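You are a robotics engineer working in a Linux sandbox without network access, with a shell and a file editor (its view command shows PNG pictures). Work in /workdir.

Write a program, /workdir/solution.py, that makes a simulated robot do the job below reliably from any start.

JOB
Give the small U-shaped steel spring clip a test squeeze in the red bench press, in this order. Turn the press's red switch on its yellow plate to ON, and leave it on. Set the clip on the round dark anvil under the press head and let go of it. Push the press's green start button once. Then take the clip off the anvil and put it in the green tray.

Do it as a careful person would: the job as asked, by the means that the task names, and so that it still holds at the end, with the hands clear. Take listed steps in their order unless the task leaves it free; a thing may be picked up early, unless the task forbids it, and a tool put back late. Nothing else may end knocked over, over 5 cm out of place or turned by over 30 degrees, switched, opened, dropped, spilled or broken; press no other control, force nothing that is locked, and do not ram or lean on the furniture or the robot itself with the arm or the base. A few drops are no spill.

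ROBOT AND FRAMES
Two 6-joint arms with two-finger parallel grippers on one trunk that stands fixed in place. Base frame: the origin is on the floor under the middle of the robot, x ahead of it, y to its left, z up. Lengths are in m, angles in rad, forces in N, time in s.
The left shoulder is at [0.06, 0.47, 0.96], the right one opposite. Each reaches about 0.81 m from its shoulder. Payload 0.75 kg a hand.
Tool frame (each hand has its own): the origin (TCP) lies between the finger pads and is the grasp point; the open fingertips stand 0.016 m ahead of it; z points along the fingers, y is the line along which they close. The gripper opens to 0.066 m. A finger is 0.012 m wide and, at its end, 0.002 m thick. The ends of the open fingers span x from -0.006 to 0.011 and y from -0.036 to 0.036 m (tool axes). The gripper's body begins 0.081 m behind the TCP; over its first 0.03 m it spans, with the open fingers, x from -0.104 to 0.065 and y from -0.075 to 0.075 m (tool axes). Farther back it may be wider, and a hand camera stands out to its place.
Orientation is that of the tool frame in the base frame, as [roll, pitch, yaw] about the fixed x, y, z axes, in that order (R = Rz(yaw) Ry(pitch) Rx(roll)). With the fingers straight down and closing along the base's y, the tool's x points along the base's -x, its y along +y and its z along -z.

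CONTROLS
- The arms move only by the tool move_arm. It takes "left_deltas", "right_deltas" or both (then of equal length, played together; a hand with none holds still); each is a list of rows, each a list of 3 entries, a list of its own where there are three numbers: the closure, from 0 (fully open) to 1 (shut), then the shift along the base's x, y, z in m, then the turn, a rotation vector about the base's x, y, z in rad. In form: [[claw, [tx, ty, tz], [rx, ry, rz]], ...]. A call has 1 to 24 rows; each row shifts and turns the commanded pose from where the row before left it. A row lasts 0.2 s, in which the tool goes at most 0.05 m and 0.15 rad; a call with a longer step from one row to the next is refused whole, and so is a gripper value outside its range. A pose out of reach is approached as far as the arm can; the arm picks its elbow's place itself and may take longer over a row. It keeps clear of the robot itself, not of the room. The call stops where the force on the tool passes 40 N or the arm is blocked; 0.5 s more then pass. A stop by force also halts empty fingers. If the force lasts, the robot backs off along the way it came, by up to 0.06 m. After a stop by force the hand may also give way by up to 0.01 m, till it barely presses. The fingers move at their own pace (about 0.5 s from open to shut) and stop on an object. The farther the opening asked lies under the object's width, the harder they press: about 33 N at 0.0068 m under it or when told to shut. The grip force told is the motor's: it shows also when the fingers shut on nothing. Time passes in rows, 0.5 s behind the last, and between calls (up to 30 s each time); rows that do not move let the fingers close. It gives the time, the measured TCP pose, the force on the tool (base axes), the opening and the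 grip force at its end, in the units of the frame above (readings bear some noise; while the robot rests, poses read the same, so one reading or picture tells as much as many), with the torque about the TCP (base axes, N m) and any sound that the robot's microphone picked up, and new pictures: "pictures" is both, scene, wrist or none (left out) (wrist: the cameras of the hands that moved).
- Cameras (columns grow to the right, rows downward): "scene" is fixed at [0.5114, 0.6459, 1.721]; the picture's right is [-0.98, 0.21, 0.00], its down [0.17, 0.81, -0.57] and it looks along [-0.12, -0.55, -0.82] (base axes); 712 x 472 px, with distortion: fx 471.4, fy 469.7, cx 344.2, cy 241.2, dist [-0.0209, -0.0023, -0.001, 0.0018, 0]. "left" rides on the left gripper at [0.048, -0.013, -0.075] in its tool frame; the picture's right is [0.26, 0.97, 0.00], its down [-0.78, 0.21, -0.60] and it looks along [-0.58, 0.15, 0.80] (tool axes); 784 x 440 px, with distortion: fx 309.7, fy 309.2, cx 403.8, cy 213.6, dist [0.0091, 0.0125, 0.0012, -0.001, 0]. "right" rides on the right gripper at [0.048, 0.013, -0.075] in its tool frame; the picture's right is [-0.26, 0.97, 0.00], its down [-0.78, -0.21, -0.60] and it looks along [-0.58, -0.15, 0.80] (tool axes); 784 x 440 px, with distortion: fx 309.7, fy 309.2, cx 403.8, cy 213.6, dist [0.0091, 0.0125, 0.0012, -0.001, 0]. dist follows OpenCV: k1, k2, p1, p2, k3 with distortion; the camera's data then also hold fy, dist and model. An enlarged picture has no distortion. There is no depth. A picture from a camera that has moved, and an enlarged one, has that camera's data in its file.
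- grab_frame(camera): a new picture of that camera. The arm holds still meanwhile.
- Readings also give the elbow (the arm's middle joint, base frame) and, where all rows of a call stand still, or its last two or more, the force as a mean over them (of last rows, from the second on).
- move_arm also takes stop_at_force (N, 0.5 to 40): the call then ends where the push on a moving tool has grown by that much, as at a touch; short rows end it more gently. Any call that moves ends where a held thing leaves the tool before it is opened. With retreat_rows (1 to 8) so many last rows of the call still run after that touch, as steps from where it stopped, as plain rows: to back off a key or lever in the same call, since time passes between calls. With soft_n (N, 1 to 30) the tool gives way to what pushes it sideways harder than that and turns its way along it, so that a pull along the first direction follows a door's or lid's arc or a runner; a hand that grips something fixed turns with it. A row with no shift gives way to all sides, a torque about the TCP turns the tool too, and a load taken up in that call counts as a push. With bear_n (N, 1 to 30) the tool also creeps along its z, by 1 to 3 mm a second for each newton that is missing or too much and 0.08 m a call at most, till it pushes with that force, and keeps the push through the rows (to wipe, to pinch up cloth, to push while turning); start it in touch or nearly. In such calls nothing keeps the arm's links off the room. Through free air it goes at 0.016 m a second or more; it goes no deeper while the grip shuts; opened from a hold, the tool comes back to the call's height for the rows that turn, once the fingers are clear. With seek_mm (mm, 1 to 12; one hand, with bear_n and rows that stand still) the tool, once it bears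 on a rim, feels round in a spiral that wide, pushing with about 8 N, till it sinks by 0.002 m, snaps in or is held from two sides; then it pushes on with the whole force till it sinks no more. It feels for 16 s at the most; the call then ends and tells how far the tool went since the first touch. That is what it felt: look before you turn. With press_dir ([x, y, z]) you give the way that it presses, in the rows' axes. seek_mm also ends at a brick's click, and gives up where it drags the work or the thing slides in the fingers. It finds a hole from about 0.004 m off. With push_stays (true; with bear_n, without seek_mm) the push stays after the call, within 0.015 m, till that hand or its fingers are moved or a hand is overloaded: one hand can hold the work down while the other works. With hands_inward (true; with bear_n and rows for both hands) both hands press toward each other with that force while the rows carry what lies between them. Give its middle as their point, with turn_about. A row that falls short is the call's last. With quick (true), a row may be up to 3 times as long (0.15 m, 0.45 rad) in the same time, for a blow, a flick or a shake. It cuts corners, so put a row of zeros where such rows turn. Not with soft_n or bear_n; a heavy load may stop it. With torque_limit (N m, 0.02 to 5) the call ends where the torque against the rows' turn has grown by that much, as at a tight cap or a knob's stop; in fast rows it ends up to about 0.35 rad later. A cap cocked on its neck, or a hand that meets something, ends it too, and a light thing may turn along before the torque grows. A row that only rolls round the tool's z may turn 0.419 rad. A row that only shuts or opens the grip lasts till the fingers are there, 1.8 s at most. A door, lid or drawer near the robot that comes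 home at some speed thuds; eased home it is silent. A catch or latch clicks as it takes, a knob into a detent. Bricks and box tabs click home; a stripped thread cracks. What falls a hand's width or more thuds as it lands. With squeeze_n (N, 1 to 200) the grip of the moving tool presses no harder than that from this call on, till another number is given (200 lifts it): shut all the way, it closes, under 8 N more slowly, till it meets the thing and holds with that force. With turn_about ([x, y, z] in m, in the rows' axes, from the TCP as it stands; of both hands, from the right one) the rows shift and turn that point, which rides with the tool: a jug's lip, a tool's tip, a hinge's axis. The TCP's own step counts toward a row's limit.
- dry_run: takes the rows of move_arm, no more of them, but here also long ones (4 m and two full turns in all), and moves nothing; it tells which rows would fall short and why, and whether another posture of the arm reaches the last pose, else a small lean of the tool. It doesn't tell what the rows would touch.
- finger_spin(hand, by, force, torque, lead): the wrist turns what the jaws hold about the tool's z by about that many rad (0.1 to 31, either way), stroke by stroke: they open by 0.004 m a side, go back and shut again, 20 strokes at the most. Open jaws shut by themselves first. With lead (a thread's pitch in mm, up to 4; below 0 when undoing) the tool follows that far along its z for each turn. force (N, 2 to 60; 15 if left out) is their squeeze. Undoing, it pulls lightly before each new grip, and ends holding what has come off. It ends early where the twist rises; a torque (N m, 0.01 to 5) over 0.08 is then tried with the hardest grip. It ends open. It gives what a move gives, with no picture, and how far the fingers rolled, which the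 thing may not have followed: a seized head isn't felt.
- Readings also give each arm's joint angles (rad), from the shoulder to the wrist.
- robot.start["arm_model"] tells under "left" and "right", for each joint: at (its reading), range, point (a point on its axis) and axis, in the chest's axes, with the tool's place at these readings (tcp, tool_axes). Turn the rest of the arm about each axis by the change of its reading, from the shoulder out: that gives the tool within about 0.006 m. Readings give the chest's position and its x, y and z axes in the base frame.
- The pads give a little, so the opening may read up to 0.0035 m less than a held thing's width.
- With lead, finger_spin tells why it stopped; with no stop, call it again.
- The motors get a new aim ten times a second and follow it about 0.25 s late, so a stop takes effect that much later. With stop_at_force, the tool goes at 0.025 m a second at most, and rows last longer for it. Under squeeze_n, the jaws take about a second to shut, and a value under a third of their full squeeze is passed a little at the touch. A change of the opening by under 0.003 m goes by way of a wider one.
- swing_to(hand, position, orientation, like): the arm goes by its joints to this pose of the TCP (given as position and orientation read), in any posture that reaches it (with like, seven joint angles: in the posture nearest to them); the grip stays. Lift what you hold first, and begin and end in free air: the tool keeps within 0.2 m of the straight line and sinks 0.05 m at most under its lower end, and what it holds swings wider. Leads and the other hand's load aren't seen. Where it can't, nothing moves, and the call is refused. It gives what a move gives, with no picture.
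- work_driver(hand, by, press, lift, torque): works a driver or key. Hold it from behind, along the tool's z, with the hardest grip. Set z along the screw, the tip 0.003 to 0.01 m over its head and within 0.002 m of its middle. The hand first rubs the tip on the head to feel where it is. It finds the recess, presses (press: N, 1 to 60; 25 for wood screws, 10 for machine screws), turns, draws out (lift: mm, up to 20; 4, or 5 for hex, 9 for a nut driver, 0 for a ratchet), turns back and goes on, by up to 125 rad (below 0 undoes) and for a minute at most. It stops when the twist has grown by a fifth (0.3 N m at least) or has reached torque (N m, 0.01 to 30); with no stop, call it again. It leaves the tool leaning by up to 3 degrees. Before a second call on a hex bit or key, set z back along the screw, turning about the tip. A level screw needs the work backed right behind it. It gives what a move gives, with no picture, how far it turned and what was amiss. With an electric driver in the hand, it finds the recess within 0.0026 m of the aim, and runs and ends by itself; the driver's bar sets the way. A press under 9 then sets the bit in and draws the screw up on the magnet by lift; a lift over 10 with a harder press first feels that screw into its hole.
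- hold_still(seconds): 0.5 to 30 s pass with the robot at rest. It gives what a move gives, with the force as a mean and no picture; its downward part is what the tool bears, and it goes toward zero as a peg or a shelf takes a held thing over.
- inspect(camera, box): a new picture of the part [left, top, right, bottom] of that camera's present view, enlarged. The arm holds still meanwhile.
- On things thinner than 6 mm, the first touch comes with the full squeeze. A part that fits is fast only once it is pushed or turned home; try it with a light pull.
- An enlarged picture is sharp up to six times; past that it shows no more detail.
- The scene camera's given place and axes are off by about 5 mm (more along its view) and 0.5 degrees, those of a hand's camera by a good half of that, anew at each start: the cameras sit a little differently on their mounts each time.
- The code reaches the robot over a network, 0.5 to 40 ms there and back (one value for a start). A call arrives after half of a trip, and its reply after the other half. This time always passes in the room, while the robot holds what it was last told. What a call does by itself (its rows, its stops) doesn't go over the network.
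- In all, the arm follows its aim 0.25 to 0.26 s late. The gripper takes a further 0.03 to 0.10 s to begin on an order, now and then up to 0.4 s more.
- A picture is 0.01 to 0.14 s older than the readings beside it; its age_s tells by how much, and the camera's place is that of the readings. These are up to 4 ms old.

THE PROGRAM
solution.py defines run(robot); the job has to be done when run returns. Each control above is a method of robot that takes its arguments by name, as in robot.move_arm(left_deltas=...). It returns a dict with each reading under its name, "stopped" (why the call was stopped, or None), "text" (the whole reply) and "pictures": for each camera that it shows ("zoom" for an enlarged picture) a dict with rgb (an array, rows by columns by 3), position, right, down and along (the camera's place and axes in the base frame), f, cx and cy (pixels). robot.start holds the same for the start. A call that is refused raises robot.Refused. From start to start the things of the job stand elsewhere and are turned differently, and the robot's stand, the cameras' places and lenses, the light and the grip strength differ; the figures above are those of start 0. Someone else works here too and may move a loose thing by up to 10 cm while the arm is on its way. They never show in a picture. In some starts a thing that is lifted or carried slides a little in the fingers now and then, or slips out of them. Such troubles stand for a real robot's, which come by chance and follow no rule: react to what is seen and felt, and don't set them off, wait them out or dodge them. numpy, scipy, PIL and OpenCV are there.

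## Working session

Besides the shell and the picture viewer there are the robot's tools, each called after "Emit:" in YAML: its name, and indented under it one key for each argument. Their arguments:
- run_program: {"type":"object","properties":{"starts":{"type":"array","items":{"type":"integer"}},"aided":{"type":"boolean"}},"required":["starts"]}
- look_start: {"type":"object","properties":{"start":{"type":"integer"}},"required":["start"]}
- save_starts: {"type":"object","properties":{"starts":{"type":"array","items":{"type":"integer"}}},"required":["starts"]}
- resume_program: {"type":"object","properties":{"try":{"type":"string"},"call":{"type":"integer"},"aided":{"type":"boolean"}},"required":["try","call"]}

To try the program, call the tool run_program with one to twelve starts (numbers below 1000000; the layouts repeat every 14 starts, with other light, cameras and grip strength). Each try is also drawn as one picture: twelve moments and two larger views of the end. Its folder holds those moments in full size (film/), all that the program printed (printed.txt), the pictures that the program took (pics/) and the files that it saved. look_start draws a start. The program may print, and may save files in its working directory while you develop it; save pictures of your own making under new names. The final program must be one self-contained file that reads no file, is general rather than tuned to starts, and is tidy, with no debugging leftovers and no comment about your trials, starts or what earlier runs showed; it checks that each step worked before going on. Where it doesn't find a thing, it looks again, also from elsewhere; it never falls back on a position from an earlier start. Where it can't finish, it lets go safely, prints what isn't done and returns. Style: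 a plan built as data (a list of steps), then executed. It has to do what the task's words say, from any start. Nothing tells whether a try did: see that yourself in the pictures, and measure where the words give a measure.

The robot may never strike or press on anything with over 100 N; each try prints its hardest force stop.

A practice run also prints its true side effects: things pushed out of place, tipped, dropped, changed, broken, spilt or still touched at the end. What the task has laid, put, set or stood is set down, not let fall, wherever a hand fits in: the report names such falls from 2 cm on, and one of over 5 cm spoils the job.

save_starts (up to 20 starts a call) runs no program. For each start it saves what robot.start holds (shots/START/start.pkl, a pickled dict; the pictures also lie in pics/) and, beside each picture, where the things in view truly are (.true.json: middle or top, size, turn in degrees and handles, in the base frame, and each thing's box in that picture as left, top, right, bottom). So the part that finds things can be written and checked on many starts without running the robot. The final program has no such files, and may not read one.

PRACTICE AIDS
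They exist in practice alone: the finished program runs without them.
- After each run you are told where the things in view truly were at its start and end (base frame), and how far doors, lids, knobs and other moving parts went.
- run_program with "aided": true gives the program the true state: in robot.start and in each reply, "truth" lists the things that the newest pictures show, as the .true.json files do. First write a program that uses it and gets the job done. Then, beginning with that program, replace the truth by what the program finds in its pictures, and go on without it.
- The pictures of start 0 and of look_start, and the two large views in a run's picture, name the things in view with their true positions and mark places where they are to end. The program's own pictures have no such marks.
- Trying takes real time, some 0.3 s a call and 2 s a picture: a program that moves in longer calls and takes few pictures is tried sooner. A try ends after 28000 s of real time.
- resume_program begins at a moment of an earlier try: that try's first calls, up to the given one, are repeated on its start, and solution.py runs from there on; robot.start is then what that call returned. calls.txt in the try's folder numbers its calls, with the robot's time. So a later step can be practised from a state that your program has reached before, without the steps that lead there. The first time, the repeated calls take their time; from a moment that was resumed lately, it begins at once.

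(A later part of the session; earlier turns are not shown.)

```bash
cd /workdir && ls && cat dev/build.sh && wc -l parts/*.py && cat parts/1_shapes.py parts/2_arm.py
```

```text
__pycache__
dev
parts
pics
runs
shots
solution.py
start0
#!/bin/bash
# build.sh [footer]: joins the parts into solution.py; core.py is the importable copy
cd /workdir; cat parts/[0-9]*.py > dev/core.py; cp dev/core.py solution.py
if [ -n "$1" ]; then cat dev/$1 >> solution.py; fi
python3 -m py_compile solution.py
  228 parts/1_shapes.py
  174 parts/2_arm.py
  302 parts/3_view.py
  294 parts/4_cell.py
  163 parts/5_plan.py
  326 parts/6_job.py
 1487 total
"""Test-squeeze a U-shaped spring clip in a bench press, then put it in the tray.

The press, the tray and the clip are found by fitting their shapes to camera pictures.
The same fits tell how far each arm's true joint angles lie from their readings.
Grips and paths are chosen against a model of the cell, and each step is checked.
"""
import copy
import itertools
from collections import namedtuple
from contextlib import suppress

import cv2
import numpy as np
from numpy.linalg import inv, norm
from scipy.spatial import ConvexHull
from scipy.spatial.transform import Rotation


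class Trouble(Exception):
    """An attempt did not work; it may be made again."""


class GiveUp(Exception):
    """A step cannot be finished."""


# ---------------------------------------------------------------- poses and solids

X, Y, Z = range(3)
deg = np.radians


def pose(rotation=np.eye(3), position=(0, 0, 0)):
    """Homogeneous transform; both arguments may be stacks."""
    rotation, position = np.asarray(rotation), np.asarray(position)
    out = np.zeros(np.broadcast_shapes(rotation.shape[:-2], position.shape[:-1]) + (4, 4))
    out[..., :3, :3], out[..., :3, 3], out[..., 3, 3] = rotation, position, 1
    return out


def shift(x=0.0, y=0.0, z=0.0):
    return pose(position=np.stack(np.broadcast_arrays(x, y, z), -1))


def turn(axis, angle):
    i, j = (axis + 1) % 3, (axis + 2) % 3
    out = np.tile(np.eye(4), np.shape(angle) + (1, 1))
    out[..., i, i] = out[..., j, j] = np.cos(angle)
    out[..., j, i], out[..., i, j] = np.sin(angle), -np.sin(angle)
    return out


def twist(v):
    """Transform from a shift and a rotation vector."""
    v = np.array(v, float)
    return pose(Rotation.from_rotvec(v[..., 3:]).as_matrix(), v[..., :3])


def difference(a, b):
    """Shift and rotation vector, in base axes, that lead from pose a to pose b."""
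    rotation = b[..., :3, :3] @ np.swapaxes(a[..., :3, :3], -1, -2)
    return b[..., :3, 3] - a[..., :3, 3], Rotation.from_matrix(rotation).as_rotvec()


def pointing(heading, dip, roll=0.0):
    """Tool orientation with the fingers on a heading, dipped below the level."""
    return turn(Z, heading) @ turn(Y, np.pi / 2 + np.asarray(dip)) @ turn(Z, roll)


def apply(transform, points):
    return np.asarray(points) @ np.swapaxes(transform[..., :3, :3], -1, -2) + transform[..., None, :3, 3]


def unit(v):
    return v / (norm(v, axis=-1, keepdims=True) + 1e-12)


def grid(*axes):
    """All combinations of the values given, as one flat array for each axis."""
    return [a.ravel() for a in np.meshgrid(*axes, indexing="ij")]


def box(low, high, bevel=0.0):
    middle, half = np.add(low, high) / 2, np.abs(np.subtract(high, low)) / 2
    signs = np.array(list(itertools.product((-1, 1), repeat=3)))
    if not bevel:
        return middle + signs * half
    return np.vstack([middle + signs * (half - bevel * (1 - e)) for e in np.eye(3)])


def lathe(origin, axis, *rings, sides=24):
    """Points of a round body, from (height, radius) rings about an axis."""
    a = np.arange(sides) * 2 * np.pi / sides
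    return origin + np.vstack([np.roll(np.c_[np.full(sides, h), r * np.cos(a), r * np.sin(a)], axis, 1)
                               for h, r in rings])


def prism(corners, y0, y1):
    return np.array([(x, y, z) for x, z in corners for y in (y0, y1)])


def beads(edges, gap):
    """Points along line segments, and the number of the segment that each lies on."""
    counts = np.ceil(norm(edges[:, 1] - edges[:, 0], axis=1) / gap).astype(int)
    index = np.repeat(np.arange(len(edges)), counts)
    t = np.concatenate([(np.arange(n) + 0.5) / max(n, 1) for n in counts])[:, None]
    return edges[index, 0] * (1 - t) + edges[index, 1] * t, index


GREY, RED, YELLOW, GREEN, UNSURE = range(5)
CHROMA = np.array([(0, 0), (1, 0.05), (0.3, 1.2), (-0.9, 0.6), (0, 0)])     # red - green, green - blue


class Solid:
    """A convex body of one colour."""

    def __init__(self, points, colour=GREY):
        self.points, self.colour = np.asarray(points, float), colour
        hull = ConvexHull(self.points)
        eq = hull.equations
        self.planes = eq[np.unique(eq.round(6) + 0.0, axis=0, return_index=True)[1]]
        creases = np.array([(i, j, *(set(hull.simplices[i]) & set(hull.simplices[j])))
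                            for i, others in enumerate(hull.neighbors) for j in others
                            if i < j and eq[i, :3] @ eq[j, :3] < 0.9999])
        self.faces, self.edges = eq[creases[:, :2]], self.points[creases[:, 2:]]
        self.low, self.high = self.points.min(0), self.points.max(0)

    def distance(self, points):
        """Signed distance to the bounding box."""
        d = np.abs(points - np.float32((self.low + self.high) / 2)) - np.float32((self.high - self.low) / 2)
        x, y, z = d[..., 0], d[..., 1], d[..., 2]
        outside = np.sqrt(np.maximum(x, 0) ** 2 + np.maximum(y, 0) ** 2 + np.maximum(z, 0) ** 2)
        return outside + np.minimum(np.maximum(np.maximum(x, y), z), 0)


def first_hit(solids, eye, rays):
    """For each ray: how many ray lengths away it first meets a solid, and which (-1: none)."""
    depth, index = np.full(len(rays), np.inf), np.full(len(rays), -1)
    for i, solid in enumerate(solids):
        slope = rays @ solid.planes[:, :3].T + 1e-15
        t = -(solid.planes[:, :3] @ eye + solid.planes[:, 3]) / slope
        enter, leave = np.where(slope < 0, t, 0).max(1), np.where(slope > 0, t, np.inf).min(1)
        hit = (enter < leave) & (enter < depth)
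        depth[hit], index[hit] = enter[hit], i
    return depth, index


# ---------------------------------------------------------------- shapes of the things

# The press's frame lies on the middle of the anvil's top, with x from its front to its column.
BENCH, DECK, ANVIL_RADIUS = -0.1, -0.02, 0.04
SWITCH = np.array([-0.132, 0.065, -0.06])       # middle of the bar's front
SWITCH_ON = deg(45)                             # the bar's angle from upright, clockwise
BUTTON = np.array([-0.112, -0.005, -0.067])     # middle of its face
COUNTER = np.array([-0.104, -0.07, -0.058])
PRESS_BODY = Solid(box((-0.1005, -0.11, BENCH), (0.26, 0.11, -0.0195), 0.0085), RED)
PRESS_FRAME = [
    PRESS_BODY,
    Solid(box((-0.079, -0.132, BENCH), (0.261, 0.132, -0.097)), RED),                       # foot
    Solid(box((0.13, -0.04, DECK), (0.251, 0.04, 0.231), 0.01), RED),                       # column
    Solid(box((-0.04, -0.04, 0.14), (0.14, 0.04, 0.231), 0.01), RED),                       # head
    Solid(lathe(0, Z, (0.231, 0.055), (0.37, 0.055))),                                      # cylinder
    Solid(lathe(0, Z, (DECK, 0.0397), (-0.001, 0.0397), (0, 0.0387), sides=40)),            # anvil
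    Solid(box((-0.1014, 0.0253, -0.099), (-0.0995, 0.1047, -0.021)), YELLOW),               # plate
    Solid(box(COUNTER - (0, 0.031, 0.0145), COUNTER + (0.004, 0.031, 0.0145)))]
RAM = Solid(lathe(0, Z, (0.0558, 0.005), (0.0688, 0.011), (0.14, 0.011), sides=16))
KNOB = Solid(lathe(SWITCH, X, (0.0235, 0.018), (0.0306, 0.018)), RED)
BAR = Solid(lathe(SWITCH, X, (0, 0.0185), (0.0235, 0.0185)), UNSURE)                        # all it sweeps
CAP = Solid(lathe(BUTTON, X, (0, 0.0096), (0.001, 0.0106), (0.008, 0.0106), sides=16), GREEN)
BEZEL = Solid(lathe(BUTTON, X, (0.008, 0.0125), (0.012, 0.0125), sides=16))
PRESS = PRESS_FRAME + [RAM, KNOB, BAR, CAP, BEZEL]

# The tray's frame lies under the middle of its floor.
TRAY_HALF, TRAY_WALL, TRAY_FLOOR = np.array([0.155, 0.105, 0.07]), 0.011, 0.004
TRAY = [Solid(box((-0.151, -0.101, 0), (0.151, 0.101, 0.065)), GREEN),
        Solid(box((-0.155, -0.105, 0.062), TRAY_HALF), GREEN),                              # rim
        Solid(box((-0.155, -0.105, 0), (0.155, 0.105, 0.006)), GREEN)]                      # foot
TRAY_WALLS = [Solid(box(TRAY_HALF * (s, s, 0), (s * TRAY_HALF[0] - s * dx, s * TRAY_HALF[1] - s * dy, TRAY_HALF[2])))
              for s in (1, -1) for dx, dy in ((TRAY_WALL, 2 * TRAY_HALF[1]), (2 * TRAY_HALF[0], TRAY_WALL))]

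# The clip's frame lies in its middle, with y from the short leg to the long one and z toward its open end.
CLIP_HALF, SHEET, SHORT_LEG_TOP = np.array([0.009, 0.0218, 0.021]), 0.0025, 0.015
CLIP_BOX = Solid(box(-CLIP_HALF, CLIP_HALF), UNSURE)
CLIP_SHEETS = np.array([(-CLIP_HALF, CLIP_HALF * (1, 1, -1) + (0, 0, SHEET)),
                        (-CLIP_HALF, (CLIP_HALF[X], SHEET - CLIP_HALF[Y], SHORT_LEG_TOP)),
                        (CLIP_HALF * (-1, 1, -1) - (0, SHEET, 0), CLIP_HALF)])


def clip_edges():
    a, b, c = CLIP_HALF
    side = [(b - SHEET, SHEET - c), (b - SHEET, c), (b, c), (b, -c)]
    profile = side + [(-y, min(z, SHORT_LEG_TOP)) for y, z in side[::-1]]
    rims = [((x, *p), (x, *q)) for x in (a, -a) for p, q in zip(profile, np.roll(profile, 1, 0))]
    return np.array(rims + [((a, *p), (-a, *p)) for p in profile])


CLIP_EDGES = clip_edges()

# The ways the clip can lie: on its base, on either edge, on either leg, on the ends of its legs.
UPRIGHT, ON_EDGE = 0, 1
RESTS = np.array([shift(z=-apply(lie, CLIP_EDGES[:, 0])[:, Z].min()) @ lie for lie in (
    np.eye(4), turn(Y, deg(90)), turn(Y, deg(-90)), turn(X, deg(90)), turn(X, deg(-90)), turn(X, deg(172)))])

# The hand, in its tool frame. A finger is given as it lies when the grip is shut.
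OPEN = 0.066
FINGERTIP = np.array([0.003, 0, 0.0167])
FINGER_END = np.vstack([prism([(-0.002, 0.0167), (0.008, 0.0167)], 0, 0.0018),
                        prism([(-0.0165, -0.025)], 0.004, 0.016), prism([(0.0165, -0.025)], 0.004, 0.02)])
FINGER = np.vstack([FINGER_END[:4], box((-0.027, 0.005, -0.04), (0.03, 0.025, -0.053)),
                    box((-0.018, 0.01, -0.08), (0.018, 0.03, -0.081))])
HAND_PARTS = [box((-0.022, -0.076, -0.081), (0.022, 0.076, -0.108)),
              prism([(0.04, -0.08), (0.055, -0.07), (0.065, -0.083), (0.049, -0.093)], -0.024, 0.024),
              prism([(-0.106, -0.099), (-0.116, -0.122), (-0.073, -0.14), (-0.059, -0.118)], -0.025, 0.025),
              box((-0.07, -0.015, -0.113), (0.035, 0.015, -0.14))]


def skin(parts):
    """Points on the corners and along the edges of convex parts."""
    return np.vstack([np.vstack([p, beads(Solid(p).edges, 0.016)[0]]) for p in parts])


HAND_SKIN, FINGER_SKIN, CLIP_SKIN = skin(HAND_PARTS), skin([FINGER]), beads(CLIP_EDGES, 0.02)[0]


def both_fingers(finger, opening):
    return [(finger + (0, opening / 2, 0)) * (1, side, 1) for side in (1, -1)]


# ---------------------------------------------------------------- the arms

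JOINTS = [0, 1, 3, 4, 5, 6]                     # the third of the seven is fixed
PLAY = deg([0.15, 0.9, 0.5, 0.2, 0.2, 0.15])    # about how far friction lets a joint trail its command
NEARLY = deg([0.1, 0.12, 0.15, 0.3, 0.25, 0.4])
ROW_SHIFT, ROW_TURN, MAX_ROWS = 0.048, 0.14, 24
FAST, STEADY, SLOW = 0.04, 0.02, 0.008          # metres a row


class Arm:
    """Kinematics of one arm, and moves that make up for its joints' friction.

    Joint angles are the true ones: the readings plus the errors in the belief."""

    def __init__(self, robot, side, belief):
        self.robot, self.side, self.belief = robot, side, belief
        model = robot.start["arm_model"][side]
        points = np.add(model["point"], robot.start["chest position"])
        self.shoulder, self.sense = points[1], np.sign(model["axis"][0][2])
        upper = points[3] - points[1]
        self.upper, self.fore = norm(upper), norm(points[5] - points[3])
        self.hand = norm(np.subtract(model["tcp"], model["point"][5]))
        yaw = self.sense * model["at"][0]
        self.lean = np.arctan2(upper @ (np.cos(yaw), np.sin(yaw), 0), upper[2]) - model["at"][1]
        self.low, self.high = np.array(model["range"])[JOINTS].T
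        self.note(robot.start)
        self.command = self.reading                 # the joint angles last asked for
        self.droop = np.zeros(6)                    # where a joint would rest, seen from its command
        self.play = PLAY
        self.closure = 0.0
        self.held, self.width = None, 0.0           # pose of the clip in the tool frame, and its width there
        self.sore = []                              # postures in which there was trouble
        self.lens = inv(View(robot.start["pictures"][side]).told) @ self.forward(self.reading)
        self.lens_error, self.finger_pictures = np.eye(4), []
        self.last_look = None                       # joint angles at the last picture
        self.sounds = []

    def note(self, reply):
        side = self.side
        rotation = Rotation.from_euler("xyz", reply[side + "_orientation"]).as_matrix()
        self.reading = self.solve(pose(rotation, reply[side + "_position"]))
        told = np.array(reply[side + "_joint angles"])[JOINTS]
        if not np.abs(self.reading - told).max() < 0.02:
            self.reading = told
        self.opening = reply[side + "_gripper_width"]

    @property
    def joints(self):
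        return self.reading + self.belief[self.side]

    @property
    def tool(self):
        return self.forward(self.joints)

    def links(self, q):
        """Elbow and wrist points."""
        yaw = self.sense * q[..., 0]

        def link(pitch):
            return np.stack([np.sin(pitch) * np.cos(yaw), np.sin(pitch) * np.sin(yaw), np.cos(pitch)], -1)
        elbow = self.shoulder + self.upper * link(q[..., 1] + self.lean)
        return elbow, elbow + self.fore * link(q[..., 1] + q[..., 2])

    def forward(self, q):
        s = self.sense
        return (pose(position=self.links(q)[1]) @ turn(Z, s * q[..., 0]) @ turn(Y, q[..., 1] + q[..., 2])
                @ turn(Z, s * q[..., 3]) @ turn(Y, q[..., 4]) @ turn(Z, s * q[..., 5]) @ shift(z=self.hand))

    def solve(self, tool):
        """Joint angles with the elbow up and the wrist bent forward; NaN where out of reach."""
        wrist = tool[..., :3, 3] - self.hand * tool[..., :3, 2] - self.shoulder
        yaw, span = np.arctan2(wrist[..., 1], wrist[..., 0]), norm(wrist, axis=-1)
        with np.errstate(invalid="ignore"):
            bend = np.arccos((span ** 2 - self.upper ** 2 - self.fore ** 2) / (2 * self.upper * self.fore))
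        pitch = np.arccos(wrist[..., 2] / span) - np.arctan2(self.fore * np.sin(bend),
                                                             self.upper + self.fore * np.cos(bend))
        rest = turn(Y, -pitch - bend) @ turn(Z, -yaw) @ tool
        return np.stack([self.sense * yaw, pitch - self.lean, bend + self.lean,
                         self.sense * np.arctan2(rest[..., 1, 2], rest[..., 0, 2]),
                         np.arccos(np.clip(rest[..., 2, 2], -1, 1)),
                         self.sense * np.arctan2(rest[..., 2, 1], -rest[..., 2, 0])], -1)

    def strain(self, q):
        """Cost of a posture: it grows near joint limits, a straight elbow and a straight wrist."""
        room = np.stack([np.minimum(q - self.low, self.high - q).min(-1) - 0.13,
                         q[..., 2] - self.lean - 0.28, q[..., 4] - 0.22, 1.75 - np.abs(q[..., 0])], -1)
        cost = (np.maximum(1 - room / (0.3, 0.5, 0.55, 0.1), 0) ** 2 * (1, 1, 3, 1)).sum(-1)
        cost = cost + sum(np.exp(-((q - sore) ** 2).sum(-1) / 0.1) for sore in self.sore)
        return np.where((room > 0).all(-1), cost, np.inf)

    def line(self, goal, start=None):
        """Postures that take the tool straight to a pose."""
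        start = self.tool if start is None else start
        move, spin = difference(start, goal)
        t = np.linspace(0, 1, int(max(norm(move) / 0.01, norm(spin) / 0.05)) + 2)[1:, None]
        rotations = Rotation.from_rotvec(t * spin).as_matrix() @ start[:3, :3]
        return self.solve(pose(rotations, start[:3, 3] + t * move))

    def paced(self, path, pace):
        """A path of postures cut into rows, easing in and out."""
        path = np.vstack([np.linspace(a, b, 12, endpoint=False) for a, b in zip(path, path[1:])] + [path[-1]])
        tools = self.forward(path)
        move, spin = difference(tools[:-1], tools[1:])
        effort = np.maximum(norm(move, axis=1), np.abs(np.diff(path, axis=0)).max(1) * 0.25) / pace
        rows = np.r_[0, np.cumsum(np.maximum(effort, norm(spin, axis=1) * 0.3 / pace) + 1e-9)]
        t = np.linspace(0, 1, int(rows[-1] * 1.2) + 2)[1:]
        t = t - 0.1 * np.sin(2 * np.pi * t) / np.pi
        return np.stack([np.interp(t * rows[-1], rows, column) for column in path.T], -1)

    def follow(self, path, pace, touching=False):
        """Go through postures. Each joint is led by its play; play and droop are learnt in free air."""
        path = np.atleast_2d(path)
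        if not np.isfinite(path).all():
            raise Trouble("a pose is out of reach")
        aims = self.paced(np.vstack([self.joints, path]), pace) - self.belief[self.side]
        short, old_lag = np.abs(aims - self.reading).max() < 0.05, self.reading - self.command
        lead = old_lead = np.clip((self.droop - old_lag) / self.play, -1, 1)
        commands = []
        for aim, step in zip(aims, np.diff(aims, axis=0, prepend=[self.reading])):
            lead = np.clip(lead + step / (0.12 * PLAY), -1, 1)
            commands.append(aim - self.droop + lead * self.play)
        self.send(commands)
        if not touching:
            lag = self.reading - self.command
            play = np.clip((old_lag - lag) / (lead - old_lead + 1e-9), 0.6 * PLAY, 1.6 * PLAY)
            self.play = np.where(short & (np.abs(lead - old_lead) > 1.5), play, self.play)
            droop = np.clip(self.droop, lag - self.play, lag + self.play)
            self.droop = np.clip(np.where(np.abs(lead) > 0.99, lag + lead * self.play, droop), -0.12, 0.12)
        if norm(difference(self.tool, self.forward(path[-1]))[0]) > 0.05:
            raise Trouble("the arm did not get there")

    def send(self, commands):
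        rows, last = [], self.command
        for command in commands:
            move, spin = difference(self.forward(last), self.forward(command))
            count = int(max(norm(move) / ROW_SHIFT, norm(spin) / ROW_TURN)) + 1
            rows += [[self.closure, (move / count).tolist(), (spin / count).tolist()]] * count
            last = command
        self.command = last
        for chunk in np.array_split(np.arange(len(rows)), -(-len(rows) // MAX_ROWS)):
            reply = self.robot.move_arm(**{self.side + "_deltas": [rows[i] for i in chunk]})
            self.note(reply)
            self.sounds += [reply["heard"]] if reply.get("heard") else []
            if reply["stopped"]:
                self.command, self.droop = self.reading, np.zeros(6)
                raise Trouble(f"the {self.side} arm was {reply['stopped']}")
            if self.held is not None and not self.grips(self.width):
                raise Trouble("the clip has slipped")

    def grips(self, width):
        return -0.005 < self.opening - width < 0.004

    def settle(self, goal, tolerance):
        """Correct what is left between the tool and a pose; joints that are nearly there stay."""
        aim = self.solve(goal)
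        for _ in range(4):
            move, spin = difference(self.tool, goal)
            if norm(move) < tolerance and norm(spin) < 10 * tolerance:
                break
            self.follow(np.where(np.abs(aim - self.joints) < NEARLY, self.joints, aim), SLOW)

    def reach(self, goal, tolerance=0.0025):
        self.follow(self.line(goal), SLOW)
        self.settle(goal, tolerance)

    def glide(self, *goals):
        """Go slowly along straight lines from pose to pose."""
        self.follow(np.vstack([self.line(goal, start) for goal, start in zip(goals, (None, *goals))]), SLOW)

    def grip(self, opening):
        self.closure = float(np.clip(1 - opening / OPEN, 0, 1))
        self.send([self.command] * 2)
```

```bash
cd /workdir && cat parts/5_plan.py parts/6_job.py
```

```text
# ---------------------------------------------------------------- choosing poses, grips and paths

STANDOFF, LIFT = 0.07, 0.006
DETOURS = [(0, 0), (0, 0.05), (0, 0.12), (0, 0.2), (0.06, 0.02), (0.1, 0.1), (0.18, 0.16)]     # back, up
TRANSFER_COST = 3.0
SPAN = 2 * CLIP_HALF[Y]
Grip = namedtuple("Grip", "tool width cost")    # the tool's pose in the clip's frame


def tip_at(depth):
    """Puts the fingertips so far past the origin."""
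    return pose(position=(0, 0, depth) - FINGERTIP)


def all_grips():
    """Across both legs, deep or shallow; across the edges of one leg; or on the faces of one leg."""
    angle, roll = grid(deg(np.arange(5, 360, 10)), [0, np.pi])
    around = turn(Y, angle) @ turn(Z, roll)
    kinds = [(shift(z=0.008) @ around @ tip_at(0.008), SPAN, 0), (around @ tip_at(0.004), SPAN, 1)]
    for leg in np.array([1, -1]) * (SPAN - SHEET) / 2:
        kinds += [(shift(y=leg, z=0.004) @ turn(Z, deg(90)) @ around @ tip_at(0.01), 2 * CLIP_HALF[X], 2),
                  (shift(y=leg, z=0.007) @ around @ tip_at(0.008), SHEET, 4)]
    grips = Grip(np.vstack([k[0] for k in kinds]), *np.repeat([k[1:] for k in kinds], len(angle), 0).T)
    through_base = (grips.width == SHEET) & (grips.tool[:, Z, Z] > 0.3)
    return Grip(*(a[~through_base] for a in grips))


GRIPS = all_grips()


def backed(tool, distance=STANDOFF):
    """A pose just off the ground and back along the fingers."""
    return shift(z=LIFT) @ tool @ shift(z=-distance)


def clearance(cell, arm, q, opening, spare=(), held=None):
    """The least gap between the things and an arm in each of some postures."""
    tool, (elbow, wrist) = arm.forward(q), arm.links(q)
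    limbs = [elbow + t * (wrist - elbow) for t in (0.4, 0.6, 0.8, 1)] + [wrist + 0.04 * tool[..., :3, 2]]
    small = np.vstack(both_fingers(FINGER_SKIN, opening) + ([] if held is None else [apply(held, CLIP_SKIN)]))
    return np.min([cell.gaps(np.stack(limbs, -2), spare).min(-1) - 0.038,
                   cell.gaps(apply(tool, HAND_SKIN), spare).min(-1),
                   cell.gaps(apply(tool, small), spare).min(-1) + 0.004], 0)


def pose_costs(cell, arm, tools, opening, spare=(), room=0.012):
    """Cost of going through each of some runs of poses: awkward postures and tight gaps count."""
    q = arm.solve(tools)
    cost = arm.strain(q).max(1) + 0.05 * (q[:, 0, 3] ** 2 + q[:, 0, 5] ** 2)
    cost[np.isnan(cost) | (np.abs(np.diff(q, axis=1)) > 1).any((1, 2))] = np.inf
    for stage in range(q.shape[1]):
        left = np.flatnonzero(np.isfinite(cost))
        for part in np.array_split(left, len(left) // 2000 + 1) if len(left) else ():
            gap = clearance(cell, arm, q[part, stage], opening, spare)
            cost[part] += np.where(gap > room * 0.45, (room / np.maximum(gap, 1e-3)) ** 2 / q.shape[1], np.inf)
    return cost


def cheapest(costs, what):
    if not np.isfinite(costs).any():
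        raise Trouble(f"there is no way to {what}")
    return np.unravel_index(np.argmin(costs), np.shape(costs))


def travel(cell, arm, goal, tolerance=0.006):
    """Go to a pose through free air; a held clip stays low and over the bench."""
    def detours(q):
        tool = arm.forward(q)
        inward = unit((arm.shoulder - tool[:3, 3]) * (1, 1, 0))
        others = arm.solve(pose(position=[back * inward + (0, 0, up) for back, up in DETOURS[1:]]) @ tool)
        return [q, *others[np.isfinite(arm.strain(others))]]
    start, end = arm.joints, arm.solve(goal)
    if not np.isfinite(end).all():
        raise Trouble("a pose is out of reach")
    paths = np.array([(start, a, b, end) for a in detours(start) for b in detours(end)])
    q = np.linspace(paths[:, :-1], paths[:, 1:], 20, axis=2)
    gap = clearance(cell, arm, q, arm.opening, held=arm.held)
    risk = (0.04 / np.maximum(gap, 0.002)) ** 2
    points = arm.forward(q)[..., :3, 3]
    if arm.held is not None:
        risk += 10 * (points[..., 2] - cell.bench) + 200 * np.maximum(-0.15 - cell.local("press", points)[..., 0], 0)
    cost = (norm(np.diff(paths, axis=1), axis=2) * (1 + risk.mean(2))).sum(1)
    cost[gap.min((1, 2)) < min(0.012, gap[0, 0, 0] - 0.002, gap[0, -1, -1] - 0.002)] = np.inf
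    best, = cheapest(cost, f"move the {arm.side} arm there")
    for stop, room in zip(paths[best, 1:], gap[best].min(1)):
        if np.abs(stop - arm.joints).max() > 0.005:
            arm.follow(stop, FAST if room > 0.035 and arm.held is None else STEADY)
    arm.settle(goal, tolerance)


def viewpoints(cell, arm, target, distance, dip):
    """Poses from which a hand's camera sees a point, dipped about so much, and their costs."""
    heading, dips, roll, far = grid(deg(np.arange(-90, 91, 15)), deg(np.arange(20, 101, 10)), [0, np.pi], [1, 1.4, 2])
    tools = pose(position=target) @ pointing(heading, dips, roll) @ shift(0.2 * (distance * far - 0.1), 0, -distance * far)
    cost = pose_costs(cell, arm, tools[:, None], OPEN, room=0.05) + (dips - dip) ** 2 + 0.3 * heading ** 2 + far
    sight = np.linspace(target, (tools @ inv(arm.lens))[:, :3, 3], 20)[2:]
    return tools, cost + 5 * (cell.gaps(sight, [CLIP_BOX]).min(0) < 0)


def placements(spots, rests):
    """Poses of the clip lying on each spot in each of some ways, turned all round."""
    spot, yaw, rest = grid(np.arange(len(spots)), deg(np.arange(0, 360, 15)), rests)
    return pose(position=spots[spot]) @ turn(Z, yaw) @ RESTS[rest]


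def free_spots(cell):
    """Clear spots on the bench beside the press, where the clip can be set down and gripped anew."""
    side = np.sign(cell.local("press", [cell.frame("tray")[:3, 3]])[0, Y])
    spots = apply(cell.frame("press"), np.stack(grid([-0.12, -0.04], side * np.arange(0.2, 0.45, 0.06), [BENCH]), -1))
    gap = cell.gaps(spots + (0, 0, 0.06), [CLIP_BOX])
    return spots[(gap > 0.045) & (cell.ground(spots) == 0)][:6]


def grip_costs(cell, arm, places, grips, wanted=True):
    """Cost of holding the clip by each wanted grip at each place."""
    tools = places[:, None] @ grips.tool
    cost = np.full(tools.shape[:2], np.inf)
    under_ram = (norm(cell.local("press", places[:, :3, 3])[:, :2], axis=1) < 0.02) & (places[:, Z, Z] > 0.9)
    for width in set(grips.width):
        keep = (tools[..., Z, Z] < -0.3) & (np.abs(tools[..., Z, Y]) < 0.2) & (grips.width == width) & wanted
        if width < SPAN:
            keep[under_ram] = False             # only the gap between the legs may pass under the ram
        runs = np.stack([tools[keep], backed(tools[keep], 0.025), backed(tools[keep])], 1)
        cost[keep] = pose_costs(cell, arm, runs, wide_for(width), [CLIP_BOX])
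    return cost + grips.cost / 2


def wide_for(width):
    return min(width + 0.0225, OPEN)


def alike(place, other):
    """A pose of the clip, or the same with its legs swapped: whichever is turned more like another."""
    return place if place[:3, Y] @ other[:3, Y] > 0 else place @ turn(Z, np.pi)


def next_transfer(cell, targets, surcharge):
    """The arm, grip and place that begin the cheapest chain of transfers from where the clip is to a target."""
    holder, grips = cell.holder, GRIPS
    if holder:
        grips = Grip(*(np.concatenate([a, [b]]) for a, b in zip(GRIPS, (inv(holder.held), holder.width, 0))))
        only_last = np.r_[np.full(len(GRIPS.cost), np.inf), 0]
        first = np.array([[only_last + (0 if arm is holder else np.inf)] for arm in cell.arms])
    else:
        first = np.array([grip_costs(cell, arm, cell.frame("clip")[None], grips) for arm in cell.arms])
    last = np.array([grip_costs(cell, arm, targets, grips) for arm in cell.arms])
    useful = np.isfinite(first).any(1) | np.isfinite(last).any(1)
    for thorough in (False, True):
        stops = placements(free_spots(cell), sorted({UPRIGHT, cell.rest, ON_EDGE}) if thorough else [UPRIGHT])
        between = [grip_costs(cell, arm, stops, grips, thorough | wanted) for arm, wanted in zip(cell.arms, useful)]
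        costs = np.concatenate([last, between], 1)
        to_go = np.r_[surcharge + np.zeros(len(targets)), np.full(len(stops), np.inf)]
        for _ in range(4):
            onward = (costs + to_go[:, None]).min(1, keepdims=True)
            to_go[len(targets):] = (between + onward).min((0, 2)) + TRANSFER_COST
        total = first + costs + to_go[:, None]
        if np.isfinite(total).any():
            break
    arm, place, grip = cheapest(total, "move the clip on from where it is")
    cell.total = total.min()
    return cell.arms[arm], Grip(*(a[grip] for a in grips)), np.vstack([targets, stops])[place]


# ---------------------------------------------------------------- the job

ATTEMPTS = 8
# The way of the shut fingers, from the bar's middle, as they push its upper end over from OFF to ON.
SWITCH_SWEEP = np.array([(0, 0.034, 0.011), (0, 0.023, 0.014), (0, 0.018, 0.018), (0, 0.012, 0.022), (0, 0.004, 0.025),
                         (0, -0.003, 0.024), (0, -0.006, 0.022), (0, -0.009, 0.019)])


class Job:
    """The steps. Each looks at how things stand, so it can be made again after trouble."""

    def __init__(self, robot):
        self.robot, self.cell = robot, Cell(robot)
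        self.sighted = set()                    # sides of the arms whose errors have been measured
        self.active = None                      # the arm at work
        self.started, self.idle_gap = False, 1  # whether the button has been pushed; the gap under the resting ram

    # Moving about and looking

    def park(self, arm, heading=0.0):
        goal = pose(position=arm.shoulder + (0.18, 0, 0.21)) @ pointing(heading, deg(90))
        move, spin = difference(arm.tool, goal)
        if norm(move) > 0.06 or norm(spin) > 0.3:
            travel(self.cell, arm, goal, 0.03)

    def engage(self, arm):
        """Clear the other arm away, and measure this one's errors before it goes near anything."""
        for other in self.cell.arms:
            if other is not arm:
                self.park(other)
        self.active = arm
        if arm.side not in self.sighted:
            front = apply(self.cell.frame("press"), [(-0.05, 0, 0)])[0]
            if not any(self.cell.sight_press(view) for view in self.look_round(arm, front, 0.22, deg(50), 3)):
                raise Trouble(f"the {arm.side} hand's camera does not find the press")
            self.sighted.add(arm.side)

    def look_round(self, arm, target, distance, dip, count):
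        """Pictures of a point from several sides."""
        tools, cost = viewpoints(self.cell, arm, target, distance, dip)
        eyes = (tools @ inv(arm.lens))[:, :3, 3]
        for _ in range(count):
            if np.isfinite(cost).any():
                best = np.argmin(cost)
                travel(self.cell, arm, tools[best], 0.02)
                yield self.cell.hand_view(arm)
                cost[norm(eyes - eyes[best], axis=1) < 0.1] = np.inf

    def look_at_press(self, arm):
        view = self.cell.hand_view(arm)
        if not self.cell.sight_press(view):
            raise Trouble("the press is not seen where it should be")
        return view

    def look_at_clip(self, arm):
        view = self.cell.hand_view(arm)
        self.cell.sight_press(view.without([CLIP_BOX], self.cell.placer(view, "clip")(self.cell.belief), 4))
        if not self.cell.spot_clip(view, self.cell.spot("clip"), 0.024):
            raise Trouble("the clip is not where it should be")

    def overviews(self):
        """Pictures of the whole bench: from the fixed camera, then from those on the hands."""
        yield self.cell.scene_view()
        for arm, heading in itertools.product(self.cell.arms, deg([-50, 0, 50])):
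            self.park(arm, heading)
            yield self.cell.hand_view(arm)

    def search_from_afar(self, area):
        cell = self.cell
        for arm in cell.arms:
            self.park(arm)
        for radius, reach in ((0.15, 0.125), (0.05, 0.012)):
            view = cell.scene_view(area, radius)
            if view is None or not cell.spot_clip(view, area, reach):
                cell.known.discard("clip")
                return False
            area = cell.spot("clip")
        return True

    def search_by_hand(self, area):
        cell = self.cell
        arm = min(cell.arms, key=lambda a: viewpoints(cell, a, area, 0.18, deg(70))[1].min())
        self.engage(arm)
        for view in self.look_round(arm, area, 0.18, deg(70), 2):
            cell.sight_press(view)
            if cell.spot_clip(view, area, 0.125):
                return True
        return False

    def locate_clip(self):
        """Look for the clip where it was last, then all over the bench."""
        cell, ways = self.cell, (self.search_from_afar, self.search_by_hand)
        areas = apply(cell.frame("press"), np.stack(grid([-0.08, 0.14], np.arange(-0.22, 0.7, 0.22), [BENCH]), -1))
        last = [cell.spot("clip")] if cell.belief["clip"].any() else []
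        areas = areas[np.argsort(norm(areas - (last or [areas[2]])[0], axis=1))]
        if not any(search(area) for group in (last, areas) for search in ways for area in group):
            raise Trouble("the clip is not to be seen")

    # Working the controls

    def line_up(self, runs, surcharge, spare, what):
        """Go before the cheapest of some runs of poses, given in the press's frame; gives the arm and the run."""
        cell = self.cell
        runs = np.concatenate([backed(runs[:, :1]), runs, backed(runs[:, -1:])], 1)
        costs = [pose_costs(cell, arm, cell.frame("press") @ runs, 0, spare) + surcharge + 0.2 * (arm is not self.active)
                 for arm in cell.arms]
        side, best = cheapest(costs, what)
        self.engage(cell.arms[side])
        travel(cell, cell.arms[side], cell.frame("press") @ runs[best, 0])
        return cell.arms[side], runs[best]

    def push(self, arm, run):
        """Take the shut fingers through a run till the control is heard or holds them up, and draw back."""
        run = self.cell.frame("press") @ run
        arm.sounds.clear()
        arm.grip(0)
        arm.reach(run[1])
        with suppress(Trouble):
            for tool in run[2:-1]:
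                if not arm.sounds:
                    arm.follow(arm.solve(tool), SLOW, touching=True)
        arm.follow(arm.line(run[-1]), STEADY)
        arm.grip(OPEN)

    # Handling the clip

    def pick(self, arm, grip):
        cell = self.cell
        self.engage(arm)
        planned = cell.frame("clip")
        travel(cell, arm, backed(planned @ grip.tool))
        for distance in (0.03, None):
            self.look_at_clip(arm)
            found = alike(cell.frame("clip"), planned)
            goal = found @ grip.tool
            runs = np.array([[goal, backed(goal, 0.03)]])
            if (norm(difference(planned, found)[1]) > 0.35
                    or np.isinf(pose_costs(cell, arm, runs, wide_for(grip.width), [CLIP_BOX], 0.006))):
                raise Trouble("the clip lies otherwise than was thought")
            if distance:
                arm.reach(backed(goal, distance), 0.005)
        if wide_for(grip.width) < OPEN:
            arm.grip(wide_for(grip.width))
        arm.reach(goal)
        seat = inv(goal) @ arm.tool
        arm.grip(0)
        cell.known.discard("clip")
        if not arm.grips(grip.width):
            arm.grip(wide_for(grip.width))
            raise Trouble("the fingers missed the clip")
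        arm.held = inv(goal @ shift(seat[X, 3], 0, seat[Z, 3]) @ turn(Y, seat[X, Z])) @ cell.frame("clip")
        arm.width = grip.width
        arm.glide(backed(goal, 0), backed(goal))

    def put(self, arm, place, grip):
        """Set the held clip down at a place given in the press's frame."""
        cell = self.cell
        place = alike(place, place @ grip.tool @ arm.held)
        spot = (cell.frame("press") @ place)[None, :3, 3]
        ground = cell.ground(spot)
        travel(cell, arm, backed(cell.frame("press") @ place @ inv(arm.held)))
        if ground == TRAY_FLOOR:
            cell.follow_tray()
        for distance in (0.025, 0):
            view = cell.hand_view(arm)
            cell.sight_held(arm, view)
            cell.sight_press(view.without([CLIP_BOX], view.tool @ arm.held, 4))
            goal = cell.frame("press") @ place @ inv(arm.held)
            runs = np.array([[goal, backed(goal, distance)]])
            if cell.ground(spot) != ground or np.isinf(pose_costs(cell, arm, runs, wide_for(arm.width), room=0.006)):
                raise Trouble("the clip cannot be set down as planned")
            arm.reach(backed(goal, distance), 0.005 if distance else 0.0025)
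        arm.follow(arm.line(shift(z=-0.003) @ goal), SLOW, touching=True)
        cell.expect_clip(cell.frame("press") @ place)
        arm.held = None
        arm.grip(wide_for(arm.width))
        arm.glide(backed(goal, 0.015), backed(goal))
        if arm.closure:
            arm.grip(OPEN)
        self.look_at_clip(arm)

    def bring(self, name, targets, surcharge, arrived):
        """Move the clip, in as many transfers as it takes, to one of some poses in a thing's frame."""
        cell = self.cell
        for _ in range(6):
            cell.follow_tray()
            if not cell.holder and "clip" not in cell.known:
                self.locate_clip()
            if not cell.holder and arrived(cell.local(name, [cell.spot("clip")])[0]):
                return
            arm, grip, place = next_transfer(cell, cell.frame(name) @ targets, surcharge)
            place = inv(cell.frame("press")) @ place
            if not cell.holder:
                self.pick(arm, grip)
            self.put(arm, place, grip)
        raise Trouble("the clip does not get there")

    # The steps

    def survey(self):
        cell = self.cell
        cell.find(cell.scene_view(), "press")
        for arm in cell.arms:
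            self.park(arm)
        for view in self.overviews():
            cell.find(view, "press")
            if "press" in cell.known and cell.find(view, "tray"):
                return self.locate_clip()
        raise Trouble("the press and the tray are not both to be seen")

    def switch_on(self):
        def is_on():
            angle = self.cell.switch_angle(self.look_at_press(arm))
            return angle is not None and angle > SWITCH_ON - deg(8)
        heading, dip, roll = grid(deg([-20, -10, 0, 10]), deg([35, 45, 55]), [0, np.pi])
        runs = pose(position=SWITCH + SWITCH_SWEEP) @ (pointing(heading, dip, roll) @ tip_at(0.014))[:, None]
        surcharge = 4 * (heading - deg(-10)) ** 2 + 4 * (dip - deg(45)) ** 2
        arm, run = self.line_up(runs, surcharge, [BAR, KNOB], "turn the switch")
        if not is_on():
            self.push(arm, run)
            if not is_on():
                raise Trouble("the switch is not seen at ON")

    def load(self):
        targets = placements(np.zeros((1, 3)), [UPRIGHT])
        self.bring("press", targets, np.abs(targets[:, Y, X]),
                   lambda spot: self.cell.rest == UPRIGHT and norm(spot[:2]) < 0.007)

    def start_press(self):
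        """A push that was heard, or that moved the ram, is never made again."""
        if self.started:
            return
        heading, dip = grid(deg([-10, 0, 10]), deg([20, 25, 30, 35]))
        touch = pose(position=BUTTON) @ pointing(heading, dip) @ tip_at(0)
        runs = np.stack([shift(x=-0.01) @ touch, shift(x=0.008) @ touch], 1)
        arm, run = self.line_up(runs, 10 * heading ** 2 + dip, [CAP, BEZEL, PRESS_BODY], "push the button")
        self.idle_gap = self.cell.ram_gap(self.look_at_press(arm))
        try:
            self.push(arm, run)
        finally:
            self.started = bool(arm.sounds)
        self.started |= self.cell.ram_gap(self.look_at_press(arm)) < 0.5 * self.idle_gap
        if not self.started:
            raise Trouble("the press has not started")

    def await_ram(self):
        for _ in range(4):
            self.robot.hold_still(seconds=5)
            if self.cell.ram_gap(self.look_at_press(self.active)) > 0.85 * self.idle_gap - 0.05:
                return
        raise Trouble("the ram has not risen")

    def unload(self):
        spots = np.stack(grid([-0.08, -0.04, 0, 0.04, 0.08], [-0.035, 0, 0.035], [TRAY_FLOOR]), -1)
        targets = placements(spots, [UPRIGHT])
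        self.bring("tray", targets, 5 * norm(targets[:, :2, 3], axis=1),
                   lambda spot: (np.abs(spot) < TRAY_HALF - TRAY_WALL).all())

    def clear_hands(self):
        for arm in self.cell.arms:
            self.park(arm)

    def recover(self):
        """After trouble: see whether the clip is still held, and draw back out of a tight place."""
        cell, arm = self.cell, self.active
        if arm is None:
            return
        arm.sore.append(arm.joints)
        if arm.held is not None:
            place, arm.held = arm.tool @ arm.held, None
            arm.grip(0)
            if arm.grips(arm.width):
                arm.held = inv(arm.tool) @ place
            else:
                cell.expect_clip(place)
        if clearance(cell, arm, arm.joints[None], arm.opening, held=arm.held) < 0.035:
            path = arm.line(backed(arm.tool))
            arm.follow(np.vstack([arm.joints, path[np.isfinite(path).all(1)]]), SLOW)
        if arm.held is None and arm.closure:
            arm.grip(OPEN)

    def let_go(self):
        """Set a held clip down, on a free spot if that can be done, and take the hands away."""
        cell = self.cell
        with suppress(Exception):
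            self.recover()
            if cell.holder:
                spots = inv(cell.frame("press")) @ placements(free_spots(cell), range(len(RESTS)))
                self.bring("press", spots, 0, lambda spot: True)
        arm = cell.holder
        if arm:
            points = apply(arm.tool @ arm.held, CLIP_SKIN)
            with suppress(Trouble):
                arm.glide(shift(z=(cell.bench + cell.ground(points) - points[:, Z]).max()) @ arm.tool)
            arm.held = None
            arm.grip(OPEN)
        with suppress(Trouble):
            self.recover()
            self.clear_hands()


PLAN = [("find the press, the tray and the clip", Job.survey),
        ("turn the switch to ON", Job.switch_on),
        ("set the clip on the anvil", Job.load),
        ("push the start button", Job.start_press),
        ("wait for the ram to rise", Job.await_ram),
        ("put the clip in the tray", Job.unload),
        ("clear the hands", Job.clear_hands)]


def run(robot):
    job = Job(robot)
    for number, (name, step) in enumerate(PLAN):
        for attempt in range(ATTEMPTS):
            try:
                if attempt:
                    job.recover()
                step(job)
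                break
            except Trouble as trouble:
                print(f"Trouble, trying to {name}: {trouble}.")
        else:
            job.let_go()
            print("Not done:", "; ".join(name for name, _ in PLAN[number:]))
            return
    print("Done.")
```

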